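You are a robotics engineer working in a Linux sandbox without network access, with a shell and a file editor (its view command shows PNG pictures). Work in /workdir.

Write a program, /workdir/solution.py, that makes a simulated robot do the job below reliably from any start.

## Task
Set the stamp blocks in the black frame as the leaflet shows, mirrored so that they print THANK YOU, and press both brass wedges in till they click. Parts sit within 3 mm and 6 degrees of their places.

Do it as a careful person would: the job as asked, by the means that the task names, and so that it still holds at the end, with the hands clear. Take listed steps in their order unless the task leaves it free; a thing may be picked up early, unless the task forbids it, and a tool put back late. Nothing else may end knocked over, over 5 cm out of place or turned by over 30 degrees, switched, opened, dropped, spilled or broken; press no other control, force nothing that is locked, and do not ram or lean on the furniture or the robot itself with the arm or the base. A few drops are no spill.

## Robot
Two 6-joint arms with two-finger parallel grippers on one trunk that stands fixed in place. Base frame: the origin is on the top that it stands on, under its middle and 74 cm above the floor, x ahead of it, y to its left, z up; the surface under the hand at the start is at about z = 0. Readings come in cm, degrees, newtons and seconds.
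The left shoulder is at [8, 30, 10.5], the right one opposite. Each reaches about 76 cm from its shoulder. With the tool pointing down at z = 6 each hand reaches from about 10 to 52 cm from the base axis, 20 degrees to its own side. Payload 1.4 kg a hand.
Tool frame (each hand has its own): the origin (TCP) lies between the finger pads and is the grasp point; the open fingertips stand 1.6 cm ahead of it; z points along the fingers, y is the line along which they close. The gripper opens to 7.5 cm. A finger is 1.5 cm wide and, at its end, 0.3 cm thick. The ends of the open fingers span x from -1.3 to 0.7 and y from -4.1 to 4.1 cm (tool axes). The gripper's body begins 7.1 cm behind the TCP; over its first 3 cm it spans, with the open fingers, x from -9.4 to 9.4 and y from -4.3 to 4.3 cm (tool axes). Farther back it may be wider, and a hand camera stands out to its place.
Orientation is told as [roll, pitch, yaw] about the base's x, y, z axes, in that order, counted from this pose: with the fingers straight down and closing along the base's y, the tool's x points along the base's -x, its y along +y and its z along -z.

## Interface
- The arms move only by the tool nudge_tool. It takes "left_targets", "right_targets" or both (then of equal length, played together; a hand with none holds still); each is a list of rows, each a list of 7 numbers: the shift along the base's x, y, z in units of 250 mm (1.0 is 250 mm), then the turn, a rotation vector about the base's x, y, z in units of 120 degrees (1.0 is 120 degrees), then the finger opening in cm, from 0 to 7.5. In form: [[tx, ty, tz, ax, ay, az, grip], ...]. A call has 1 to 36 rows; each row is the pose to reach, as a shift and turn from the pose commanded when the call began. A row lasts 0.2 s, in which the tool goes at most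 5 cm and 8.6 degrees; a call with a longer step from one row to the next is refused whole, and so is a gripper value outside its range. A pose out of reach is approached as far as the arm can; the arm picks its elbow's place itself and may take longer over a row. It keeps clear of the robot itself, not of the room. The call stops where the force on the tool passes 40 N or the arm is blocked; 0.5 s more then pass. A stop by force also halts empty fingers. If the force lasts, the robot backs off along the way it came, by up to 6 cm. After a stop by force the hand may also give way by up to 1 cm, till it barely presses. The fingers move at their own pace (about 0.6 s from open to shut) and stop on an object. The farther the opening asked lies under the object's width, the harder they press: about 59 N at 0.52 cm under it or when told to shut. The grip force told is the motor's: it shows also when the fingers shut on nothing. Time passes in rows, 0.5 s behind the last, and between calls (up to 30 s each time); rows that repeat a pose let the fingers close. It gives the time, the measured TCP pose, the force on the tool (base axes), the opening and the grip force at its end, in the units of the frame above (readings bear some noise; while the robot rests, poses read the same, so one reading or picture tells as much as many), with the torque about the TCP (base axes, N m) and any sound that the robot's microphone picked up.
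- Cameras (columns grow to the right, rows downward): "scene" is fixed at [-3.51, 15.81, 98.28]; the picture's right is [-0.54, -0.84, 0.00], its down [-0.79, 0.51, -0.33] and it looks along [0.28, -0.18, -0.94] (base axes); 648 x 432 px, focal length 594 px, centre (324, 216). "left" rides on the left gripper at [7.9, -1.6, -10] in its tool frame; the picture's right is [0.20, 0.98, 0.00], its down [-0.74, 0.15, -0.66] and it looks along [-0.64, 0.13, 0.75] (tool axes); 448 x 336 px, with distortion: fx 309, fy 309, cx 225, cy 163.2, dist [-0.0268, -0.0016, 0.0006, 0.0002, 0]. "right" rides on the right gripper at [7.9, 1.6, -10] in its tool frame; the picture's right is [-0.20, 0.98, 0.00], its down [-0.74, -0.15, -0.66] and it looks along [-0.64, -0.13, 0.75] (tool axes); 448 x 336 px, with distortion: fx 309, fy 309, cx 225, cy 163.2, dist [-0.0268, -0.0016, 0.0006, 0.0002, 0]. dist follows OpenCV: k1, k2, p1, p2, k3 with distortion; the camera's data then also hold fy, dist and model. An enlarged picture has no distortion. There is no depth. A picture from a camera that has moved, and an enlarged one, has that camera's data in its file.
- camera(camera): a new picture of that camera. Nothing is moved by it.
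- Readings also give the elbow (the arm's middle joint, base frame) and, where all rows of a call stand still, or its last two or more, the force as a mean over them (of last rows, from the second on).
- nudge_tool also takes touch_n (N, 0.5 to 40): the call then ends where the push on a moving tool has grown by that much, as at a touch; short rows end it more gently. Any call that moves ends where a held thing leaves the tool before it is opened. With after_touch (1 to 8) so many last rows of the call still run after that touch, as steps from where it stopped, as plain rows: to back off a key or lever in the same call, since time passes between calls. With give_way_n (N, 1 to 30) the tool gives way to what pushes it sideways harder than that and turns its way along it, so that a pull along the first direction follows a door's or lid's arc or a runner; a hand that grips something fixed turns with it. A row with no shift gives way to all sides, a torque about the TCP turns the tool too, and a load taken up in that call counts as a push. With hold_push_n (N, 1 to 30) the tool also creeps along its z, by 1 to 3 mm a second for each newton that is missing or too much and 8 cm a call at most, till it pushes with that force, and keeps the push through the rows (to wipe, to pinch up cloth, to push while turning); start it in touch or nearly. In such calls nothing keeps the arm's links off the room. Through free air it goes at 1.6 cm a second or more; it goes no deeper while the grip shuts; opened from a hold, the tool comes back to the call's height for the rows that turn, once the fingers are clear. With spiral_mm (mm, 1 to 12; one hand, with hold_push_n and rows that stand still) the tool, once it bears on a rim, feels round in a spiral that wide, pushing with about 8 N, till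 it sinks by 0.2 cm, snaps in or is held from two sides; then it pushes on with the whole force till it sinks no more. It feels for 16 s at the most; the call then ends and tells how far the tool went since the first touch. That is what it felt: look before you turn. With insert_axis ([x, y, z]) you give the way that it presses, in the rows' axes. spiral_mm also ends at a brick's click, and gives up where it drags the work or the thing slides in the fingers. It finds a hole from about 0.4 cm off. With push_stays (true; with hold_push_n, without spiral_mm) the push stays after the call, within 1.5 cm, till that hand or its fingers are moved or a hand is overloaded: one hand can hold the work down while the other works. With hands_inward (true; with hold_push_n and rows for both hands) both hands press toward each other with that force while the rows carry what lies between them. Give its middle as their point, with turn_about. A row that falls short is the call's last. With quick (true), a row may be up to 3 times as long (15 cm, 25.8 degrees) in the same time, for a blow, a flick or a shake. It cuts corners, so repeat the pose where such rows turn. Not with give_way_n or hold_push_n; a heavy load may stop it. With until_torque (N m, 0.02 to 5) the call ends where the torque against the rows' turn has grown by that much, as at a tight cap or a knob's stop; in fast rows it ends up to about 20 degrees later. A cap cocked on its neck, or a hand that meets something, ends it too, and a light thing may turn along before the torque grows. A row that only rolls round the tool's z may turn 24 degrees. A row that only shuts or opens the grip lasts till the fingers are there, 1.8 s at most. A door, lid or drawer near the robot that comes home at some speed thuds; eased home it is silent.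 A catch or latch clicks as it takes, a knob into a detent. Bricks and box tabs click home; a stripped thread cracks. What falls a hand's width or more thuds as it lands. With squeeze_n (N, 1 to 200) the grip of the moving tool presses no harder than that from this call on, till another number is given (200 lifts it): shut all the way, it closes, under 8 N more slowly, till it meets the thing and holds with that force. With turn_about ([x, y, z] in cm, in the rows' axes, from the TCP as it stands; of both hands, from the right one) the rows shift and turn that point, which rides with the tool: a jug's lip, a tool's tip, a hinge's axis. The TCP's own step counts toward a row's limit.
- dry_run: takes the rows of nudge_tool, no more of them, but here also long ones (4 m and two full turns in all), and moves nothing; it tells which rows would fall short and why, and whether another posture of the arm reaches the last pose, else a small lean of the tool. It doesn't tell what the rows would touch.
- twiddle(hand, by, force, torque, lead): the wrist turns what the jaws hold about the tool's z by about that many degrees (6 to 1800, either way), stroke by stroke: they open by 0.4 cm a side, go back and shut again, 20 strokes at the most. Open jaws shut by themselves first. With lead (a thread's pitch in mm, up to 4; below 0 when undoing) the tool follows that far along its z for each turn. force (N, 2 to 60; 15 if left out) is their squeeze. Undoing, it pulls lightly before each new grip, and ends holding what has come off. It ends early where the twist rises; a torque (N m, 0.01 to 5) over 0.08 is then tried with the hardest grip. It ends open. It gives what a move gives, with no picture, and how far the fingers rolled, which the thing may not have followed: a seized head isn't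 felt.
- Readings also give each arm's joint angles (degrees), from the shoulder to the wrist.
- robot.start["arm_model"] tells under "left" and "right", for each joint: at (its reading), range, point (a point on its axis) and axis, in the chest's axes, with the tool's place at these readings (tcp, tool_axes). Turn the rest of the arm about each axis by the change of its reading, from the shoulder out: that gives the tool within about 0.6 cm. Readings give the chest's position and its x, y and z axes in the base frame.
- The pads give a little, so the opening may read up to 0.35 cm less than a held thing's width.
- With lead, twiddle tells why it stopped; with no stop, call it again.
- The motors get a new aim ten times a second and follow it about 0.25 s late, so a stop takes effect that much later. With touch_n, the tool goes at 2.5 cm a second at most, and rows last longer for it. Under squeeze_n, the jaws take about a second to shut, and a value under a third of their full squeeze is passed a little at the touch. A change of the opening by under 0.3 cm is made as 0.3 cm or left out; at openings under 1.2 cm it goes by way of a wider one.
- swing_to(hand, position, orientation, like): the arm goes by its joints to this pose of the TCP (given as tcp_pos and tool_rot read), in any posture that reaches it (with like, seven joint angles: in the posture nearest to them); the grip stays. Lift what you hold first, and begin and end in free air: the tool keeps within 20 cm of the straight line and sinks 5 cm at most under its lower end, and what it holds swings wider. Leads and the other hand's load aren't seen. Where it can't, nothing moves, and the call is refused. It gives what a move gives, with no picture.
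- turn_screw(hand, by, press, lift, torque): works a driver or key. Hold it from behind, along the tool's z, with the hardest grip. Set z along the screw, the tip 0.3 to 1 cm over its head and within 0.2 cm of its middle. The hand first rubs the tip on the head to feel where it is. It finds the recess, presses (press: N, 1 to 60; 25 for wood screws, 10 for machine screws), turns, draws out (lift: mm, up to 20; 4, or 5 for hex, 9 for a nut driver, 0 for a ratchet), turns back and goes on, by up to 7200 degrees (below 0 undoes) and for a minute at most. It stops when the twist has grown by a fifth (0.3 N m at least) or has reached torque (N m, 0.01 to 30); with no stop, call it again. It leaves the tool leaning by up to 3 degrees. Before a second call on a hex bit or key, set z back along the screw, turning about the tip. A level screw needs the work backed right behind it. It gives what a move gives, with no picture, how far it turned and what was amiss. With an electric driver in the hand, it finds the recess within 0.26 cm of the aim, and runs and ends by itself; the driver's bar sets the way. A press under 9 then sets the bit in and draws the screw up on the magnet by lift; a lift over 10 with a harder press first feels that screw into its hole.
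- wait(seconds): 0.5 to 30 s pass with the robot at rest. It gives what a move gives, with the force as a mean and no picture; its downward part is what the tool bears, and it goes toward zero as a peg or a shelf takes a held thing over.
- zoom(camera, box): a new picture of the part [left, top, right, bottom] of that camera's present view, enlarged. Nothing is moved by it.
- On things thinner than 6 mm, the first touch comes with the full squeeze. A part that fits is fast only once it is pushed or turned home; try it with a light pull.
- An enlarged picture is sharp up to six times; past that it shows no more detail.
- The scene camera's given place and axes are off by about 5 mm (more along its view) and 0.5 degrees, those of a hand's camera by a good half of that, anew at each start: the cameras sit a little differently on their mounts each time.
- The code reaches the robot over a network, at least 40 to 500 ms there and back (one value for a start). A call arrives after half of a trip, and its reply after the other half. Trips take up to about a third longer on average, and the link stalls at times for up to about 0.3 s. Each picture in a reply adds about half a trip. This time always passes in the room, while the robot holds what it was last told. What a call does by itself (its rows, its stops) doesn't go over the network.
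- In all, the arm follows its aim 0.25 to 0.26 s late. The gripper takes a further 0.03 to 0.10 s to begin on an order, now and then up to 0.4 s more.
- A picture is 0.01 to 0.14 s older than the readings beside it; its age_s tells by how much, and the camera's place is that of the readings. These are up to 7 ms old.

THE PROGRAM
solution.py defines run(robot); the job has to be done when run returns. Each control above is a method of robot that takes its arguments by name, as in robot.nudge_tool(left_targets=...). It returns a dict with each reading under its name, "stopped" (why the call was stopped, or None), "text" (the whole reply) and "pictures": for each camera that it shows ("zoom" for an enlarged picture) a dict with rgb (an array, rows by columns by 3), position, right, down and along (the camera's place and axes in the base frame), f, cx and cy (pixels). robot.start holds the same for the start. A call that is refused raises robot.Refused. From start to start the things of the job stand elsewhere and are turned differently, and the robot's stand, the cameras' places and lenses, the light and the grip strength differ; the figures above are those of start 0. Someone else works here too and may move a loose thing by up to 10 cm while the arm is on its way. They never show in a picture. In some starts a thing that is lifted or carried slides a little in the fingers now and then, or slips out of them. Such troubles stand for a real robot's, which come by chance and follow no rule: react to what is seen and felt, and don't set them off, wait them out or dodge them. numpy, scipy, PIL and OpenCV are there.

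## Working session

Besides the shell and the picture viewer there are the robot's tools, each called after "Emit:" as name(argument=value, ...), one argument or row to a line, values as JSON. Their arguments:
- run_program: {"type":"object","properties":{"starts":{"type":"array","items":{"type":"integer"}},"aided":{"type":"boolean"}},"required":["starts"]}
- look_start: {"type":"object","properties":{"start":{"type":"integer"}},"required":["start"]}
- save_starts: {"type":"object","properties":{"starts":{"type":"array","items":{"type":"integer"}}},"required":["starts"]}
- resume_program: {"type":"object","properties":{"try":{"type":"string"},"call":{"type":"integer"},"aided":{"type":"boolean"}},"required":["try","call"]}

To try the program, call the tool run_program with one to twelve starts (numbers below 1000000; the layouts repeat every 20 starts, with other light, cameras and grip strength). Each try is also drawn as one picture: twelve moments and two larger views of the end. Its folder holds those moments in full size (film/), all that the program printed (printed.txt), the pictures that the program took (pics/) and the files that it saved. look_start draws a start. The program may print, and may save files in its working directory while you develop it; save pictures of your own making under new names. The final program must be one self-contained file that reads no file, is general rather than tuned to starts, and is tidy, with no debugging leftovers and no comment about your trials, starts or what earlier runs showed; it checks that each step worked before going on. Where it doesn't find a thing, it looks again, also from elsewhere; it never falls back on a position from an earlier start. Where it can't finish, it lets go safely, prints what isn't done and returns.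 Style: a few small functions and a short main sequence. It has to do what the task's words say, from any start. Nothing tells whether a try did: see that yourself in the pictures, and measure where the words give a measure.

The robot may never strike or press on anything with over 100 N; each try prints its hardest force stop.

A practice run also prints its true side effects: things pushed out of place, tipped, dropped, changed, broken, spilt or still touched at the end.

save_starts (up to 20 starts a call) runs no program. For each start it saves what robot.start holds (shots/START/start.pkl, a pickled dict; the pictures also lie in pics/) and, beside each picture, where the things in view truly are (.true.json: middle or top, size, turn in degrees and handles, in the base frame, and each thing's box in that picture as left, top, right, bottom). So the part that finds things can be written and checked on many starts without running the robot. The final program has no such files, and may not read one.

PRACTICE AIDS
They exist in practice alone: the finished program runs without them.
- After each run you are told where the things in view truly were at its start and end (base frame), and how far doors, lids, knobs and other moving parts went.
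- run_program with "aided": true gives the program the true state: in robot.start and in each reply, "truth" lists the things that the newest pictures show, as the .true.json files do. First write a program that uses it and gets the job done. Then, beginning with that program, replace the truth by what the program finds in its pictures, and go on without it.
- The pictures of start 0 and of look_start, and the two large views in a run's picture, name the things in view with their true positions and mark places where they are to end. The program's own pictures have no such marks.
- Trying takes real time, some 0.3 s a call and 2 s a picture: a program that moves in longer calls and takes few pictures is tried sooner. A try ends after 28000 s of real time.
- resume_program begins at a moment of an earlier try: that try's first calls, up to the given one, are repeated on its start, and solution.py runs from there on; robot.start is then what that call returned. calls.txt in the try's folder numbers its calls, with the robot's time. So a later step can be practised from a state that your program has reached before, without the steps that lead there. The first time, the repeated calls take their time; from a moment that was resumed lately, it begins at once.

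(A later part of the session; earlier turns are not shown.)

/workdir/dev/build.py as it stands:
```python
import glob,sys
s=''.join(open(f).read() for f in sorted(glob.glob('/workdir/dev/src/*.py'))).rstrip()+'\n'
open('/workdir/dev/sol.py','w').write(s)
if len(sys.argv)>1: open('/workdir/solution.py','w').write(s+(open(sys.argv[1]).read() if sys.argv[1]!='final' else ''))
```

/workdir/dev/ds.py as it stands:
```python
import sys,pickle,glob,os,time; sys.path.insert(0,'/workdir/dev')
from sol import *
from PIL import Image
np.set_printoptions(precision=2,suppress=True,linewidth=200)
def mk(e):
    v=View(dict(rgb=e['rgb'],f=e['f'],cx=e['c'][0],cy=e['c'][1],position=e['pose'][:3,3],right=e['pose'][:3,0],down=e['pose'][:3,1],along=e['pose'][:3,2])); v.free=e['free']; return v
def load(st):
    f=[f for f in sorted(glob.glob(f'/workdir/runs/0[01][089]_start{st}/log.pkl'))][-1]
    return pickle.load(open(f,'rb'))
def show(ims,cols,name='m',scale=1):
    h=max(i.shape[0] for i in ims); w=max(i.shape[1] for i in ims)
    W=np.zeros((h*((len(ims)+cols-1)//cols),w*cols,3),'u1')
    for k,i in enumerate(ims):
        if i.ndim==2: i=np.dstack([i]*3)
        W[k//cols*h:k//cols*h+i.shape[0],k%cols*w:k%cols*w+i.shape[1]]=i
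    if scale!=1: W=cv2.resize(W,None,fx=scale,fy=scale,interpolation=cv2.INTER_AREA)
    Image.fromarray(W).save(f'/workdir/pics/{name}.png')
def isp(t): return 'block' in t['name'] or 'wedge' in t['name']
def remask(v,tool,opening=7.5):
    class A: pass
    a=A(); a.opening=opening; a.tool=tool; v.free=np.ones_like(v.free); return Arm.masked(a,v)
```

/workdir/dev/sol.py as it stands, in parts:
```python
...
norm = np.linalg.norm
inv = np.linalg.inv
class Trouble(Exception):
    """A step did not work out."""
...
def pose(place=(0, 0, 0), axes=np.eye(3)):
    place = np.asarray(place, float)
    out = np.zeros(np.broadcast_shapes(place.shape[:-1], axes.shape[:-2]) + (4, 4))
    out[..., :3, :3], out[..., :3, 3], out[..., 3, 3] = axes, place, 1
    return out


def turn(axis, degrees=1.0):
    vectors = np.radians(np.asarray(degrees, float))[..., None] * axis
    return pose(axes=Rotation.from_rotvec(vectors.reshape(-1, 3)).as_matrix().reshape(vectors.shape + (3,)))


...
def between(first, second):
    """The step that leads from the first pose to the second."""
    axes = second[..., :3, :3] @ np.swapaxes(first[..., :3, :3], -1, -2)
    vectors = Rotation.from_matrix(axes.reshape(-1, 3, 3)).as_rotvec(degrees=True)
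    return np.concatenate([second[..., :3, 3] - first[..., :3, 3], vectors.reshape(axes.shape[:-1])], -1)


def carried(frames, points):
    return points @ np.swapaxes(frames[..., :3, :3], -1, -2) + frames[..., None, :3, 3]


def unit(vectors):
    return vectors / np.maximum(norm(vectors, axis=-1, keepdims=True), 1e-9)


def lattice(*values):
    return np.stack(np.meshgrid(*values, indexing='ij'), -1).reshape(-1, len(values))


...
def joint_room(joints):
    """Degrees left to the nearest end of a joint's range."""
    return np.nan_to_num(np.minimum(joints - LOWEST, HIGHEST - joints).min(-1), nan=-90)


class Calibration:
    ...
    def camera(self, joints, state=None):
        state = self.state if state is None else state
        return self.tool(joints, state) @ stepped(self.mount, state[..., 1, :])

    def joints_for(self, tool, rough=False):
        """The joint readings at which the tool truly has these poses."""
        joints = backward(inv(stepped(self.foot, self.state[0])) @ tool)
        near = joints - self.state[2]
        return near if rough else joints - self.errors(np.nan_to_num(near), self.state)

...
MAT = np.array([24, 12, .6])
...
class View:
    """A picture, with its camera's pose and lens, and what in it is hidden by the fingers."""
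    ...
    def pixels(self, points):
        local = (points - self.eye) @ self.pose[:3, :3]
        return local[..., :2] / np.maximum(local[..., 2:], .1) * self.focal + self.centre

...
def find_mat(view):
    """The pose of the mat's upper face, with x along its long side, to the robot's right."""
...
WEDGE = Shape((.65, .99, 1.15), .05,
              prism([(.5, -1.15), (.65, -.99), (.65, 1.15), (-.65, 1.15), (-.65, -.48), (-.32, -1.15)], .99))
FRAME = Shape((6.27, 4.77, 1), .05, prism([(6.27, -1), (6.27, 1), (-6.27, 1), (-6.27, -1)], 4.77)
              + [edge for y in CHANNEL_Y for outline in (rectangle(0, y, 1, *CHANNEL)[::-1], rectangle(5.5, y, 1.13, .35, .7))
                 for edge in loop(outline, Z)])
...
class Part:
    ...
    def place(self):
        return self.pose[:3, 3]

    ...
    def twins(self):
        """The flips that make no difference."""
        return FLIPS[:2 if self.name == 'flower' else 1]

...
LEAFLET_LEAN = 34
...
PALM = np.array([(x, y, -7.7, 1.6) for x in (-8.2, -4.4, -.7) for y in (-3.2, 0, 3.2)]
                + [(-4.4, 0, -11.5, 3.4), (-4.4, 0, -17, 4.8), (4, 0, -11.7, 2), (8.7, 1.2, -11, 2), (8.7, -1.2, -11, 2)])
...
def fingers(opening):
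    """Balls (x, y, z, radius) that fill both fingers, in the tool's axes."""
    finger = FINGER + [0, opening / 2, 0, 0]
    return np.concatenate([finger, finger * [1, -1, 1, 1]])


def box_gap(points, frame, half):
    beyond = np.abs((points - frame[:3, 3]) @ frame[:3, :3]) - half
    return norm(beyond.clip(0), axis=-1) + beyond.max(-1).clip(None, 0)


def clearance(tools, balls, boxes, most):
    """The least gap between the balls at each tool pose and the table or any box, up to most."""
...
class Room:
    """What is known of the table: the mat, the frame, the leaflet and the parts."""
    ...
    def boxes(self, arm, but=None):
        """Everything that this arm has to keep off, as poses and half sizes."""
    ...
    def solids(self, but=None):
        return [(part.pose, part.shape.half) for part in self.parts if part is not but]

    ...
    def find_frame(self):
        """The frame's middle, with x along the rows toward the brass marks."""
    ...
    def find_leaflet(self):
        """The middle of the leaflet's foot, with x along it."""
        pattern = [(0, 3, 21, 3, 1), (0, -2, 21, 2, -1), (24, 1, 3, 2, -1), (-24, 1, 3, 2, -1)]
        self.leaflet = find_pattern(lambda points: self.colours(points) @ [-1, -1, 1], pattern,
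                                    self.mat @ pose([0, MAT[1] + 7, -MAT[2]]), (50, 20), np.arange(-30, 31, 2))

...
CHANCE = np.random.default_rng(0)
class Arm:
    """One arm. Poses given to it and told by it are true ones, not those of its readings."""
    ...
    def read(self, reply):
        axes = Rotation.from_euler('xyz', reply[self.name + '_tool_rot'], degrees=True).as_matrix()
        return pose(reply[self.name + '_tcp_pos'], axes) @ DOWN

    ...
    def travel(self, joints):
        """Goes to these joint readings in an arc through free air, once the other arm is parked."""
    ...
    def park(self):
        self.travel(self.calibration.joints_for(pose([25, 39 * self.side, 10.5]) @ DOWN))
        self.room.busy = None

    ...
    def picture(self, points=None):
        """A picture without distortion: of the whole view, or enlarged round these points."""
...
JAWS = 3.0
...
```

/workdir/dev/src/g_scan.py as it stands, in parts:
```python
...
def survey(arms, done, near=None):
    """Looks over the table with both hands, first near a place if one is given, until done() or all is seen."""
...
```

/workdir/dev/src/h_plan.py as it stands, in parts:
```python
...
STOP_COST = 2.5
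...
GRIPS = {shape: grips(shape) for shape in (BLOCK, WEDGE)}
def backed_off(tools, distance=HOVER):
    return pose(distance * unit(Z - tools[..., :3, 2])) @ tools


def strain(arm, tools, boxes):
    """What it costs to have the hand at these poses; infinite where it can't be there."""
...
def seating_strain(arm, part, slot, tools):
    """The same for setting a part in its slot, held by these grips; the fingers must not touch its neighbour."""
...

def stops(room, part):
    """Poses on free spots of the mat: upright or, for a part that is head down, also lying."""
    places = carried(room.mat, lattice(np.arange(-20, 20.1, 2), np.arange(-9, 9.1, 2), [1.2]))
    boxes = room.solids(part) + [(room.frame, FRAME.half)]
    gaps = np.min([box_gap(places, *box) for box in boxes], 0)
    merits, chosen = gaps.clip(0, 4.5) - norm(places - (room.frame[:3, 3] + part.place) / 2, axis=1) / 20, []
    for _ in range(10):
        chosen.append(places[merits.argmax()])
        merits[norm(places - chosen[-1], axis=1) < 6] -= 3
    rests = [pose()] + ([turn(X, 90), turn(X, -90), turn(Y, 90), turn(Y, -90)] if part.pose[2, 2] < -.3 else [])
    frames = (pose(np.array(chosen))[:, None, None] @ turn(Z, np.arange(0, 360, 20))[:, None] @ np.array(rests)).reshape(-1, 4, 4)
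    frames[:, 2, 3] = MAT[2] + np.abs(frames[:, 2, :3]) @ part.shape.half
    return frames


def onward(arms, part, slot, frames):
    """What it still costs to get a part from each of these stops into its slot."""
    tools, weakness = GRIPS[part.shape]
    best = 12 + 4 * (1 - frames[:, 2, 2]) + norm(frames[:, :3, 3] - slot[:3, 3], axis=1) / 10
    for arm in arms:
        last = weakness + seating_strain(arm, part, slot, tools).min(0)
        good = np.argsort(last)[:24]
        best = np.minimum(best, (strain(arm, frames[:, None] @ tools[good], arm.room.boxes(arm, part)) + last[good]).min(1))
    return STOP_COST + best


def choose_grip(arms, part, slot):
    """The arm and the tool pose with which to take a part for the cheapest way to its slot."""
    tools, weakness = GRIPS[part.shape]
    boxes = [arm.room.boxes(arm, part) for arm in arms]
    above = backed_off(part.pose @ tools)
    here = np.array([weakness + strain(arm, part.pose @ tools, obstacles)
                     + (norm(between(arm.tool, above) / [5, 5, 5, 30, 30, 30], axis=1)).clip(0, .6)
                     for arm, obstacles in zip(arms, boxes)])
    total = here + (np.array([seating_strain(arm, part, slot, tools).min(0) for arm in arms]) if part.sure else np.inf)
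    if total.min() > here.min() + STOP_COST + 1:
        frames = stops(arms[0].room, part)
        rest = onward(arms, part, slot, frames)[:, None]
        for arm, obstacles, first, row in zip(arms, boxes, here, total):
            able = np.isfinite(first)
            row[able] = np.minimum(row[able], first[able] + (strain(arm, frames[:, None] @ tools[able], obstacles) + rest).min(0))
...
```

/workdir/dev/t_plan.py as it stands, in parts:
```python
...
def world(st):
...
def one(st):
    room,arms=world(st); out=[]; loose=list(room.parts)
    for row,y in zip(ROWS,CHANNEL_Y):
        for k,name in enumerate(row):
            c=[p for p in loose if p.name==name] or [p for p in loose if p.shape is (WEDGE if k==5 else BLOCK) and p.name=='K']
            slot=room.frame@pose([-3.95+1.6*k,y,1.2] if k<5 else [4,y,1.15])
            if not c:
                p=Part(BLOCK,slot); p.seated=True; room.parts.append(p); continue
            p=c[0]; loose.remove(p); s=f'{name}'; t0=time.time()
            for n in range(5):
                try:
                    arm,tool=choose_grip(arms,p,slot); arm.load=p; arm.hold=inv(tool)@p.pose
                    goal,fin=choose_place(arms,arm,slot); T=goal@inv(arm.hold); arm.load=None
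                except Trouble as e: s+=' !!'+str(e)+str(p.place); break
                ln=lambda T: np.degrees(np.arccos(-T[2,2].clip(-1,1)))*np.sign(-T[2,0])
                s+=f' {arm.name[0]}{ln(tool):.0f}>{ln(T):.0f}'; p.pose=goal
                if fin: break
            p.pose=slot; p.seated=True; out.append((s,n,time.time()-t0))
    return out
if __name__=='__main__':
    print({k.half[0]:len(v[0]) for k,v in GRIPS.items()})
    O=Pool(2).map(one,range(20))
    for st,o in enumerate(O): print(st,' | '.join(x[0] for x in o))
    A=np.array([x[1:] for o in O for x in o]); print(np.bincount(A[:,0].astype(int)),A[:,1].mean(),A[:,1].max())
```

```bash
cd /workdir && python3 - <<'E'
p='/workdir/dev/src/h_plan.py'; s=open(p).read()
a=s.index('def stops('); 
s=s[:a]+'''def stops(room, part):
    """Poses on free spots of the mat: upright or, for a part that isn't, also lying."""
    places = carried(room.mat, lattice(np.arange(-20, 20.1, 2), np.arange(-9, 9.1, 2), [1.2]))
    gaps = np.min([box_gap(places, *box) for box in room.solids(part) + [(room.frame, FRAME.half)]], 0)
    merits, chosen = gaps.clip(0, 4.5) - norm(places - (room.frame[:3, 3] + part.place) / 2, axis=1) / 20, []
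    for _ in range(7):
        chosen.append(places[merits.argmax()])
        merits[norm(places - chosen[-1], axis=1) < 7] -= 3
    rests = [pose()] + ([turn(X, 90), turn(X, -90), turn(Y, 90), turn(Y, -90)] if part.pose[2, 2] < .8 else [])
    frames = (pose(np.array(chosen))[:, None, None] @ turn(Z, np.arange(0, 360, 30))[:, None] @ np.array(rests)).reshape(-1, 4, 4)
    frames[:, 2, 3] = MAT[2] + np.abs(frames[:, 2, :3]) @ part.shape.half
    return frames


def onward(arms, part, slot, frames):
    """What it costs to get a part into its slot by way of a stop: from each of these, and held by each arm and grip."""
    tools, weakness = GRIPS[part.shape]
    table = np.array([strain(arm, frames[:, None] @ tools, arm.room.boxes(arm, part)) for arm in arms])
    direct, held = np.array([seating_strain(arm, part, slot, tools).min(0) for arm in arms]), np.inf
    for _ in range(4):
        resting = STOP_COST + (table + (weakness + np.minimum(direct, held))[:, None]).min((0, 2))
        held = (table + resting[:, None]).min(1)
    return resting, held


def choose_grip(arms, part, slot):
    """The arm and the tool pose with which to take a part for the cheapest way to its slot."""
    tools, weakness = GRIPS[part.shape]
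    here = np.array([weakness + strain(arm, part.pose @ tools, arm.room.boxes(arm, part))
                     + norm(between(arm.tool, backed_off(part.pose @ tools)) / np.repeat([5, 30], 3), axis=1).clip(0, .6)
                     for arm in arms])
    rest = np.array([seating_strain(arm, part, slot, tools).min(0) + (0 if part.sure else np.inf) for arm in arms])
    if (here + rest).min() > here.min() + STOP_COST + 1:
        rest = np.minimum(rest, onward(arms, part, slot, stops(arms[0].room, part))[1])
    side, best = np.unravel_index((here + rest).argmin(), here.shape)
    if np.isinf((here + rest).min()):
        raise Trouble('there is no room for the fingers')
    return arms[side], part.pose @ tools[best]


def choose_place(arms, arm, slot):
    """Where to take the part in the hand, and whether that is its slot."""
    part, grip = arm.load, inv(arm.hold)[None]
    direct = seating_strain(arm, part, slot, grip)[:, 0] + (0 if part.sure else np.inf)
    if direct.min() > STOP_COST + 1:
        frames = stops(arm.room, part)
        total = strain(arm, frames @ grip, arm.room.boxes(arm, part)) + onward(arms, part, slot, frames)[0]
        if total.min() < direct.min():
            return frames[total.argmin()], False
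    if np.isinf(direct.min()):
        raise Trouble('the part cannot be set down')
    return slot @ part.twins[direct.argmin()], True


'''
open(p,'w').write(s)
p='/workdir/dev/t_plan.py'; s=open(p).read()
s=s.replace("p.pose=goal\n","g=inv(p.pose)@tool; U.append((p.shape is WEDGE,abs(g[1,1])>.9,*np.round(carried(g,np.array([[.07,0,1.1]]))[0],2)+0)); p.pose=goal\n").replace("out=[]; loose","out=[]; U=[]; loose").replace("    return out\n","    return out,U\n")
s=s.replace("    for st,o in enumerate(O): print(st,' | '.join(x[0] for x in o))","    import collections; print(sorted(collections.Counter(tuple(map(float,u)) for o in O for u in o[1]).items())); O=[o[0] for o in O]\n    for st,o in enumerate(O): print(st,' | '.join(x[0] for x in o if x[1]>0 or '!' in x[0] or '45' in x[0]))")
open(p,'w').write(s)
E
python3 dev/build.py; cd dev;  time OMP_NUM_THREADS=1 OPENBLAS_NUM_THREADS=1 python3 t_plan.py 2>&1 | tail -30
```

```text
{np.float64(0.8): 720, np.float64(0.65): 718}
[((0.0, 0.0, 0.0, -0.3, 0.0), 12), ((0.0, 0.0, 0.0, 0.3, 0.0), 19), ((0.0, 0.0, 0.0, 0.3, 0.4), 1), ((0.0, 1.0, -0.35, 0.0, 0.0), 3), ((0.0, 1.0, -0.35, 0.0, 0.55), 3), ((0.0, 1.0, -0.35, 0.0, 0.8), 17), ((0.0, 1.0, 0.0, 0.0, 0.0), 2), ((0.0, 1.0, 0.0, 0.0, 0.55), 18), ((0.0, 1.0, 0.0, 0.0, 0.8), 27), ((0.0, 1.0, 0.35, 0.0, 0.0), 2), ((0.0, 1.0, 0.35, 0.0, 0.8), 123), ((1.0, 0.0, 0.0, 0.3, 0.0), 1), ((1.0, 1.0, -0.35, 0.0, 0.0), 2), ((1.0, 1.0, -0.35, 0.0, 0.8), 2), ((1.0, 1.0, 0.0, 0.0, 0.0), 1), ((1.0, 1.0, 0.0, 0.0, 0.55), 4), ((1.0, 1.0, 0.35, 0.0, 0.0), 9), ((1.0, 1.0, 0.35, 0.0, 0.55), 3), ((1.0, 1.0, 0.35, 0.0, 0.8), 48)]
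0 wedge l45>-45 r15>15 | U l0>0 l0>0 | Y l0>0 l15>15 | heart l45>-45 l15>15 | wedge l45>-45 l15>15
1 K l15>15 l15>15 | A l15>15 l15>15 | wedge l41>-30 l15>15 | Y l0>0 l15>15 | wedge r45>-45 r30>30
2 N l0>0 l0>0 | H !!there is no room for the fingers[12.09 25.99  0.8 ] | wedge !!there is no room for the fingers[13.38 29.83  0.97] | wedge l27>0 !!there is no room for the fingers[35.52  3.58  1.25]
3 wedge l45>-45 l0>0 | heart r15>15 l0>0 | wedge l-15>-15 l45>-45 l0>0
4 K !!there is no room for the fingers[ 47.69 -13.29   1.  ] | wedge r45>-45 | Y !!there is no room for the fingers[ 40.42 -32.42   1.  ] | wedge l21>15 r45>-45
5 T !!there is no room for the fingers[36.56 19.5   1.  ] | wedge !!there is no room for the fingers[26.27 18.01  1.14] | O l-0>0 l15>15 | wedge l45>-45 l15>15
6 N l-0>0 l0>0 | H l-0>0 l15>15 | T l-15>-15 l15>15 | wedge !!there is no room for the fingers[11.39 19.76  1.25] | Y r-0>0 l15>15 | heart r45>-45 r15>15 | wedge l-0>0 l45>-45 l15>15
7 H l-0>0 l15>15 | wedge l45>-45 r15>15 | O r20>0 l15>15 | Y l0>0 l15>15 | wedge l0>0 l45>-45 l15>15
8 A r0>0 l15>15 | wedge r36>-45 r15>15 | Y r45>-45 l15>15
9 A !!there is no room for the fingers[45.56 -3.26  1.  ] | wedge !!there is no room for the fingers[22.82  3.87  1.25] | wedge l38>-30 l0>0
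10 T l0>0 l15>15 | wedge !!there is no room for the fingers[14.29 21.43  1.1 ] | flower r0>0 r45>-45 r0>0 | O r-0>0 l15>15 | wedge l45>-45 l15>15
11 N r0>0 l15>15 | T l45>-45 r15>15 | wedge l11>-15 l45>-45 l0>0 r15>15 | O !!there is no room for the fingers[ 12.53 -24.21   1.  ] | Y r-30>-30 r15>15 | heart r0>0 r15>15 | wedge r-15>-15 r45>-45
12 K !!there is no room for the fingers[46.01  9.21  1.  ] | N r-0>0 r15>15 | A r15>15 l15>15 | T r45>45 | wedge l-0>0 l45>-45 l15>15 | O r0>0 l15>15 | Y !!there is no room for the fingers[17.99 12.89  1.  ] | wedge r45>-45 r15>15
13 N r15>15 r45>-45 l30>30 | wedge l41>-45 l15>15 | Y r-0>0 r15>15 | heart r0>0 l15>15 | wedge r45>-45 r15>15
14 K l0>0 r0>0 | wedge l45>-45 l15>15 | Y r0>0 l15>15 | wedge r45>-45
15 K r-0>0 r15>15 | H l-0>0 l15>15 | T r-0>0 r15>15 | wedge l-0>0 l45>-45 r15>15 | heart r-0>0 r15>15 | wedge l0>0 r45>-45
16 K l-0>0 l45>-45 l0>0 | H !!there is no room for the fingers[26.34 34.64  1.  ] | T !!there is no room for the fingers[17.23 29.79  1.  ] | wedge !!there is no room for the fingers[18.8  -1.34  1.11] | Y r45>-45 l15>15
17 T l0>0 l15>15 | wedge l0>0 r45>-45 r30>30 | U l-0>0 l0>0 | heart r-0>0 l15>15 | wedge l45>-45 r15>15
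18 A l0>0 l0>0 | wedge l0>0 l45>-45 l15>15 | O l0>0 l0>0 | heart r-0>0 l15>15 | wedge r0>0 r45>-45 r15>15
19 N r0>0 l15>15 | wedge l0>0 l45>-45 l15>15 | wedge !!there is no room for the fingers[ 15.08 -18.06   1.31]
[149  63  12   1] 0.8302331097920735 6.019161939620972
real	2m13.957s
user	3m29.536s
sys	0m8.704s
```

```bash
cd /workdir/dev && cat > t_plan2.py <<'E'
from t_plan import *
for st,xy in [(2,(12.09,25.99)),(2,(13.38,29.83)),(4,(47.69,-13.29)),(4,(40.42,-32.42)),(5,(36.56,19.5)),(5,(26.27,18.01)),(6,(11.39,19.76)),(9,(45.56,-3.26)),(9,(22.82,3.87)),(10,(14.29,21.43)),(11,(12.53,-24.21)),(12,(17.99,12.89)),(16,(26.34,34.64)),(16,(17.23,29.79)),(16,(18.8,-1.34)),(19,(15.08,-18.06))]:
    room,arms=world(st); p=min(room.parts,key=lambda p:norm(p.place[:2]-xy))
    tools,weak=GRIPS[p.shape]; T=p.pose@tools; ok=-T[:,2,2]>np.cos(np.radians(56)); s=''
    for arm in arms:
        jr=joint_room(arm.calibration.joints_for(T[ok],rough=True)); jh=joint_room(arm.calibration.joints_for(backed_off(T[ok]),rough=True))
        B=room.boxes(arm,p); f=clearance(T[ok],fingers(JAWS),B,.7); pa=clearance(T[ok],PALM,B,1.7)-1
        s+=f' {arm.name} n{ok.sum()} ik{(jr>3).sum()} hov{((jr>3)&(jh>3)).sum()} fing{(f>.12).sum()} palm{(pa>.12).sum()} all{((jr>3)&(jh>3)&(f>.12)&(pa>.12)).sum()}'
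    print(st,p.name,p.place,'up',p.pose[2,:3],s)
E
OMP_NUM_THREADS=1 python3 t_plan2.py
```

```text
2 K [12.09 25.99  0.8 ] up [-1. -0.  0.]  left n126 ik54 hov49 fing6 palm0 all0 right n126 ik0 hov0 fing0 palm0 all0
2 wedge [13.38 29.83  0.97] up [0.94 0.33 0.03]  left n125 ik80 hov65 fing0 palm0 all0 right n125 ik9 hov9 fing0 palm0 all0
4 K [ 47.69 -13.29   1.  ] up [0. 1. 0.]  left n84 ik6 hov6 fing52 palm30 all0 right n84 ik24 hov18 fing52 palm30 all8
4 Y [ 40.42 -32.42   1.  ] up [-0. -1. -0.]  left n84 ik0 hov0 fing0 palm0 all0 right n84 ik78 hov74 fing52 palm68 all48
5 T [36.56 19.5   1.  ] up [ 0. -1. -0.]  left n84 ik84 hov75 fing51 palm62 all41 right n84 ik12 hov12 fing40 palm8 all6
5 wedge [26.27 18.01  1.14] up [ 0.77  0.64 -0.  ]  left n125 ik44 hov44 fing0 palm59 all0 right n125 ik18 hov18 fing0 palm0 all0
6 wedge [11.39 19.76  1.25] up [ 1. -0. -0.]  left n125 ik98 hov98 fing1 palm10 all0 right n125 ik27 hov27 fing1 palm1 all0
9 K [45.56 -3.26  1.  ] up [ 0.  1. -0.]  left n84 ik34 hov30 fing41 palm33 all11 right n84 ik18 hov18 fing41 palm33 all10
9 wedge [22.82  3.87  1.25] up [-1.  0. -0.]  left n125 ik44 hov44 fing26 palm74 all10 right n125 ik45 hov36 fing26 palm74 all10
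10 wedge [14.29 21.43  1.1 ] up [0.83 0.56 0.  ]  left n125 ik70 hov45 fing0 palm3 all0 right n125 ik36 hov36 fing0 palm3 all0
11 O [ 12.53 -24.21   1.  ] up [-0. -1.  0.]  left n84 ik27 hov18 fing0 palm0 all0 right n84 ik60 hov58 fing0 palm0 all0
12 Y [17.99 12.89  1.  ] up [ 0.  1. -0.]  left n84 ik66 hov60 fing51 palm63 all38 right n84 ik60 hov53 fing51 palm63 all35
16 H [26.34 34.64  1.  ] up [-0. -1. -0.]  left n84 ik72 hov66 fing51 palm60 all36 right n84 ik0 hov0 fing0 palm0 all0
16 T [17.23 29.79  1.  ] up [-0. -1.  0.]  left n84 ik36 hov32 fing36 palm8 all4 right n84 ik0 hov0 fing0 palm0 all0
16 wedge [18.8  -1.34  1.11] up [ 0.83  0.55 -0.01]  left n125 ik45 hov45 fing0 palm9 all0 right n125 ik53 hov44 fing0 palm9 all0
19 wedge [ 15.08 -18.06   1.31] up [ 0.83 -0.5   0.26]  left n137 ik18 hov18 fing24 palm0 all0 right n137 ik95 hov89 fing33 palm0 all0
```

```bash
cd /workdir
cat > dev/x_probe.py <<'E'


def run(robot):
    import pickle
    room = Room(find_mat(View(robot.start['pictures']['scene'])))
    arms = [Arm(robot, name, room) for name in ('left', 'right')]
    L, R = arms
    for a in arms: a.park()
    out = []
    def keep(v): out.append(dict(rgb=v.rgb, f=v.focal, c=v.centre, pose=v.pose, free=v.free, q=[a.joints for a in arms]))
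    sv = View(robot.camera(camera='scene')['pictures']['scene'])
    for y in (30, -30):
        c = sv.pixels(np.array([8., y, 6]))
        b = np.clip(np.r_[c - [81, 54], c + [81, 54]], 0, [648, 432] * 2)
        if b[2] - b[0] > 30 and b[3] - b[1] > 30: keep(View(robot.zoom(camera='scene', box=[int(x) for x in b])['pictures']['zoom']))
    n = [0]
    def done():
        n[0] += 1
        return n[0] > 4
    room.busy = R
    survey([R], done)
    room.views.append(sv); room.find_frame(); room.find_leaflet()
    def aim(arm, target, best_eye):
        J = CHANCE.uniform([-110, -25, 45, 100, -80, -112], [110, 65, 160, 230, 80, 112], (200000, 6)); J[:, 3] -= J[:, 1] + J[:, 2]
        J = J[joint_room(J) > 4]; C = arm.calibration.camera(J)
        loc = carried(inv(C), target[None])[:, 0]
        ok = (loc[:, 2] > 0) & (np.abs(loc[:, 0] / loc[:, 2]) < .25) & (np.abs(loc[:, 1] / loc[:, 2] + .27) < .12)
        J, C = J[ok], C[ok]; ok = arm.gaps(J) > 2.5; J, C = J[ok], C[ok]
        arm.travel(J[norm(C[:, :3, 3] - best_eye, axis=1).argmin()])
    for eye in ([8, 0, 12], [30, 8, 12]):
        aim(R, np.array([6., 30, 6]), np.array(eye)); keep(R.picture()); keep(R.picture(np.array([6., 30, 7]) + lattice(*[(-8, 8)] * 3)))
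    lf = room.leaflet @ turn(X, -LEAFLET_LEAN)
    for x, z in ((-8, 13), (0, 5), (8, 5)):
        t = carried(lf, np.array([[x, 0, z]]))[0]
        aim(R, t, t - 16 * lf[:3, 1]); keep(R.picture()); keep(R.picture(carried(lf, np.array([[x - 4, 0, z - 4], [x + 4, 0, z + 4]]))))
    R.park()
    pickle.dump(out, open('log.pkl', 'wb'))
E
python3 dev/build.py dev/x_probe.py
```

```text
(no output)
```

Emit:
run_program(
  starts=[0],
)

```text
start 0: the program ran to its end; ended at 87 s after 44 calls; force stops 0; side effects: none; picture: runs/011_start0/film.png
truly, at the start (base frame, cm): letter block middle [36.7, -5.6, 1.9], turned -54.0 degrees; letter block middle [34.1, 2.4, 1.9], turned -87.0 degrees; letter block middle [43.3, -20.1, 1.3], turned 151.0 degrees; letter block middle [18.1, -0.9, 1.9], turned 25.0 degrees; letter block middle [21.8, 18.0, 1.9], turned -170.0 degrees; flower block middle [27.5, -24.1, 1.9], turned 175.0 degrees; letter block middle [33.0, 9.8, 1.9], turned 106.0 degrees; letter block middle [34.0, -23.9, 1.9], turned -107.0 degrees; letter block middle [18.5, 4.7, 1.9], turned 103.0 degrees; heart block middle [12.7, -16.4, 0.8], turned -3.0 degrees; brass wedge middle [18.1, 13.7, 1.3], turned 66.0 degrees; brass wedge middle [28.5, 22.5, 1.3], turned 24.0 degrees; leaflet middle [55.8, 7.2, 13.3], turned -97.0 degrees; craft mat middle [27.5, -1.0, 0.3], turned -90.0 degrees; stamp frame middle [26.0, -1.0, 1.7], turned -90.0 degrees
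truly, at the end (base frame, cm): letter block middle [36.7, -5.6, 1.9], turned -54.0 degrees; letter block middle [34.1, 2.4, 1.9], turned -87.0 degrees; letter block middle [43.3, -20.1, 1.3], turned 151.0 degrees; letter block middle [18.1, -0.9, 1.9], turned 25.0 degrees; letter block middle [21.8, 18.0, 1.9], turned -170.0 degrees; flower block middle [27.5, -24.1, 1.9], turned 175.0 degrees; letter block middle [33.0, 9.8, 1.9], turned 106.0 degrees; letter block middle [34.0, -23.9, 1.9], turned -107.0 degrees; letter block middle [18.5, 4.7, 1.9], turned 103.0 degrees; heart block middle [12.7, -16.4, 0.8], turned -3.0 degrees; brass wedge middle [23.4, 13.5, 1.3], turned 56.0 degrees; brass wedge middle [28.5, 22.5, 1.3], turned 24.0 degrees; stamp frame middle [26.0, -1.0, 1.7], turned -90.0 degrees; craft mat middle [27.5, -1.0, 0.3], turned -90.0 degrees; leaflet middle [55.8, 7.2, 13.3], turned -97.0 degrees
```

```bash
cd /workdir/dev && python3 - <<'E'
from ds import *
L=pickle.load(open('/workdir/runs/011_start0/log.pkl','rb'))
print(len(L)); ims=[]
for e in L:
    v=mk(e); im=v.rgb.copy()
    ims.append(np.clip(255*(im/255.)**.7,0,255).astype('u1')[:333,:500])
show(ims,4)
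E
```

```text
12
```

View /workdir/pics/m.png

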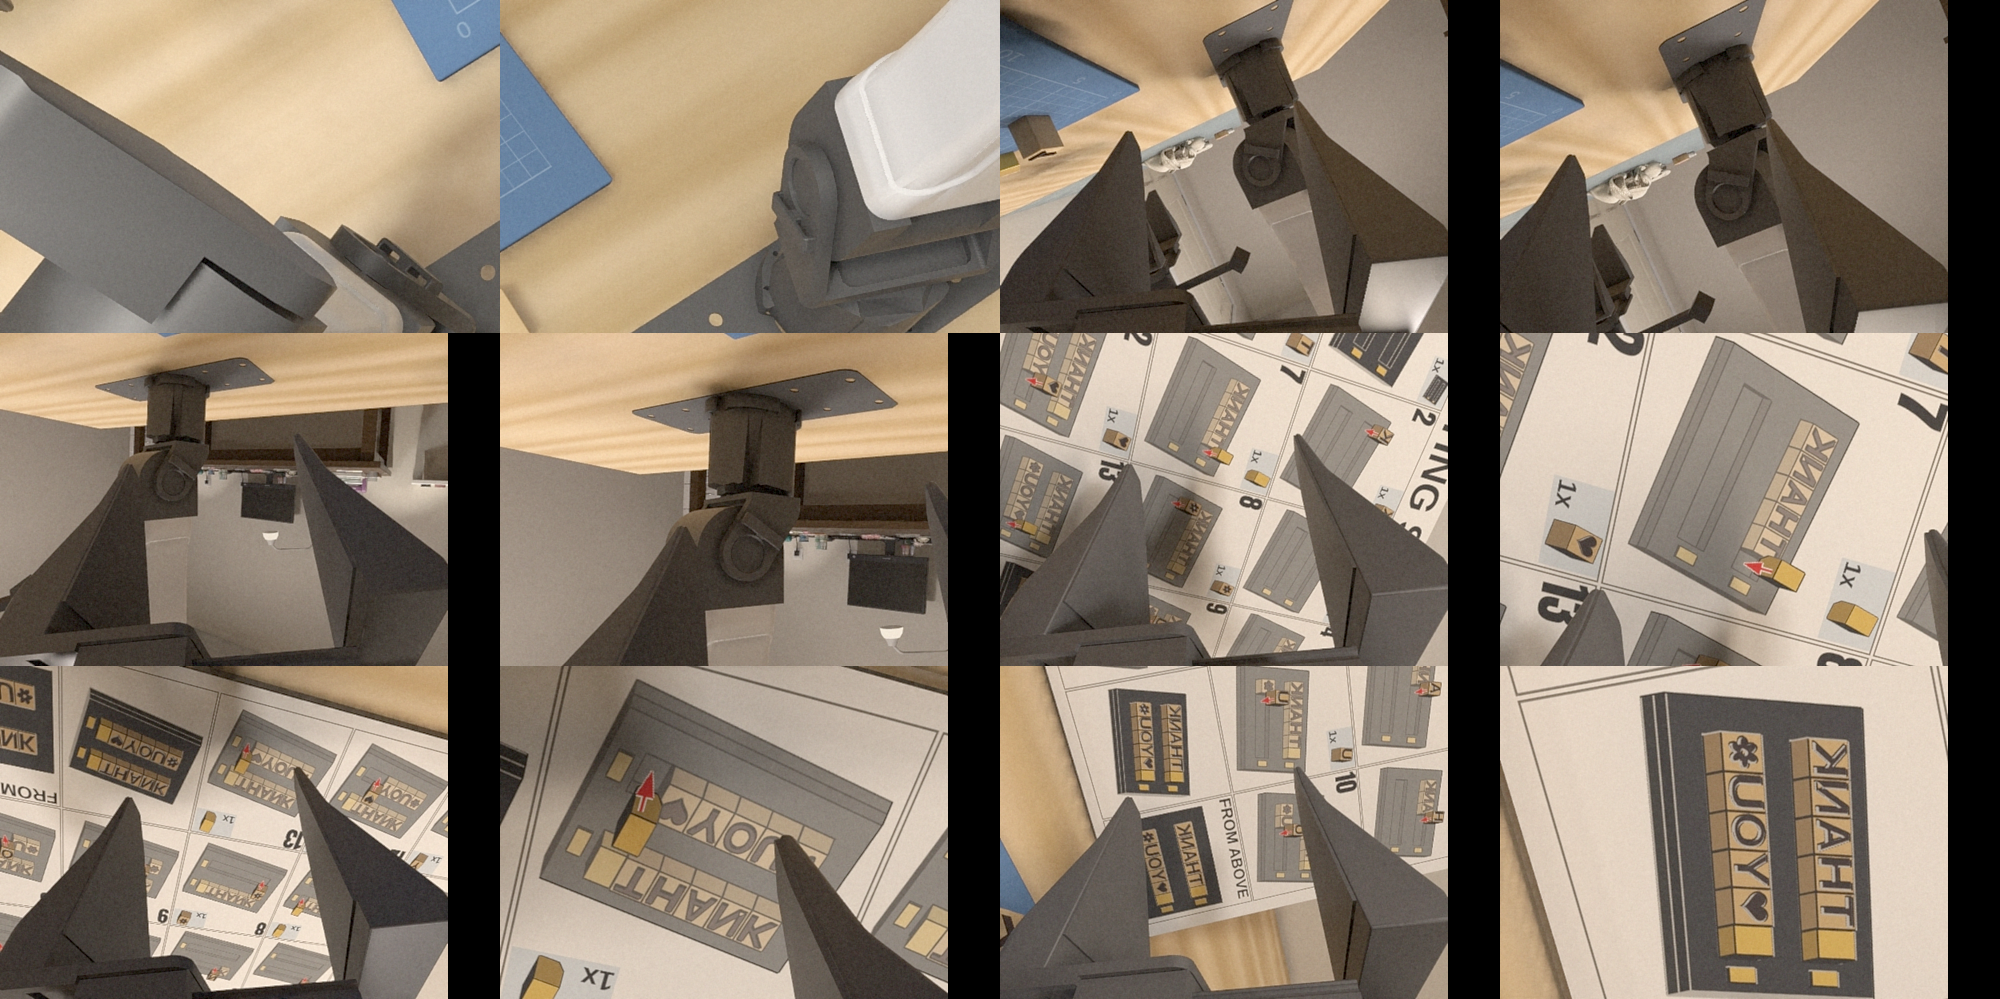

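```bash
cd /workdir/dev && python3 - <<'E'
from ds import *
L=pickle.load(open('/workdir/runs/011_start0/log.pkl','rb'))
ims=[]
def crop(i,x,y,r,ang):
    M=cv2.getRotationMatrix2D((x,y),ang,250/r); M[:,2]+=[330-x,250-y]
    return cv2.warpAffine(L[i]['rgb'],M,(660,500),flags=cv2.INTER_CUBIC)
ims+=[crop(7,320,262,55,112),crop(9,138,150,62,200),crop(7,355,285,28,112)]
for i in (3,5):
    v=mk(L[i]); im=cv2.resize(np.clip(255*(v.rgb/255.)**.55,0,255).astype('u1'),None,fx=1.5,fy=1.5,interpolation=cv2.INTER_CUBIC)
    side=unit(np.cross(Z,v.eye-[6,30,0])); 
    for z in range(0,16,2):
        for s in (-6,-4,-2,0,2,4,6):
            p=v.pixels(np.array([6,30,z])+s*side)*1.5; cv2.circle(im,tuple(int(a) for a in p),2,(255,0,0) if s else (0,255,0),-1)
    print(v.eye,side,L[i]['q'][0]); ims.append(im)
show(ims,3)
E
```

```text
[ 9.27 -1.6   7.51] [ 0.99  0.1  -0.  ] [ 20.7   -3.33 112.23  71.95   0.31 -20.4 ]
[30.6   7.15 10.07] [ 0.68  0.73 -0.  ] [ 20.7   -3.33 112.23  71.95   0.31 -20.4 ]
```

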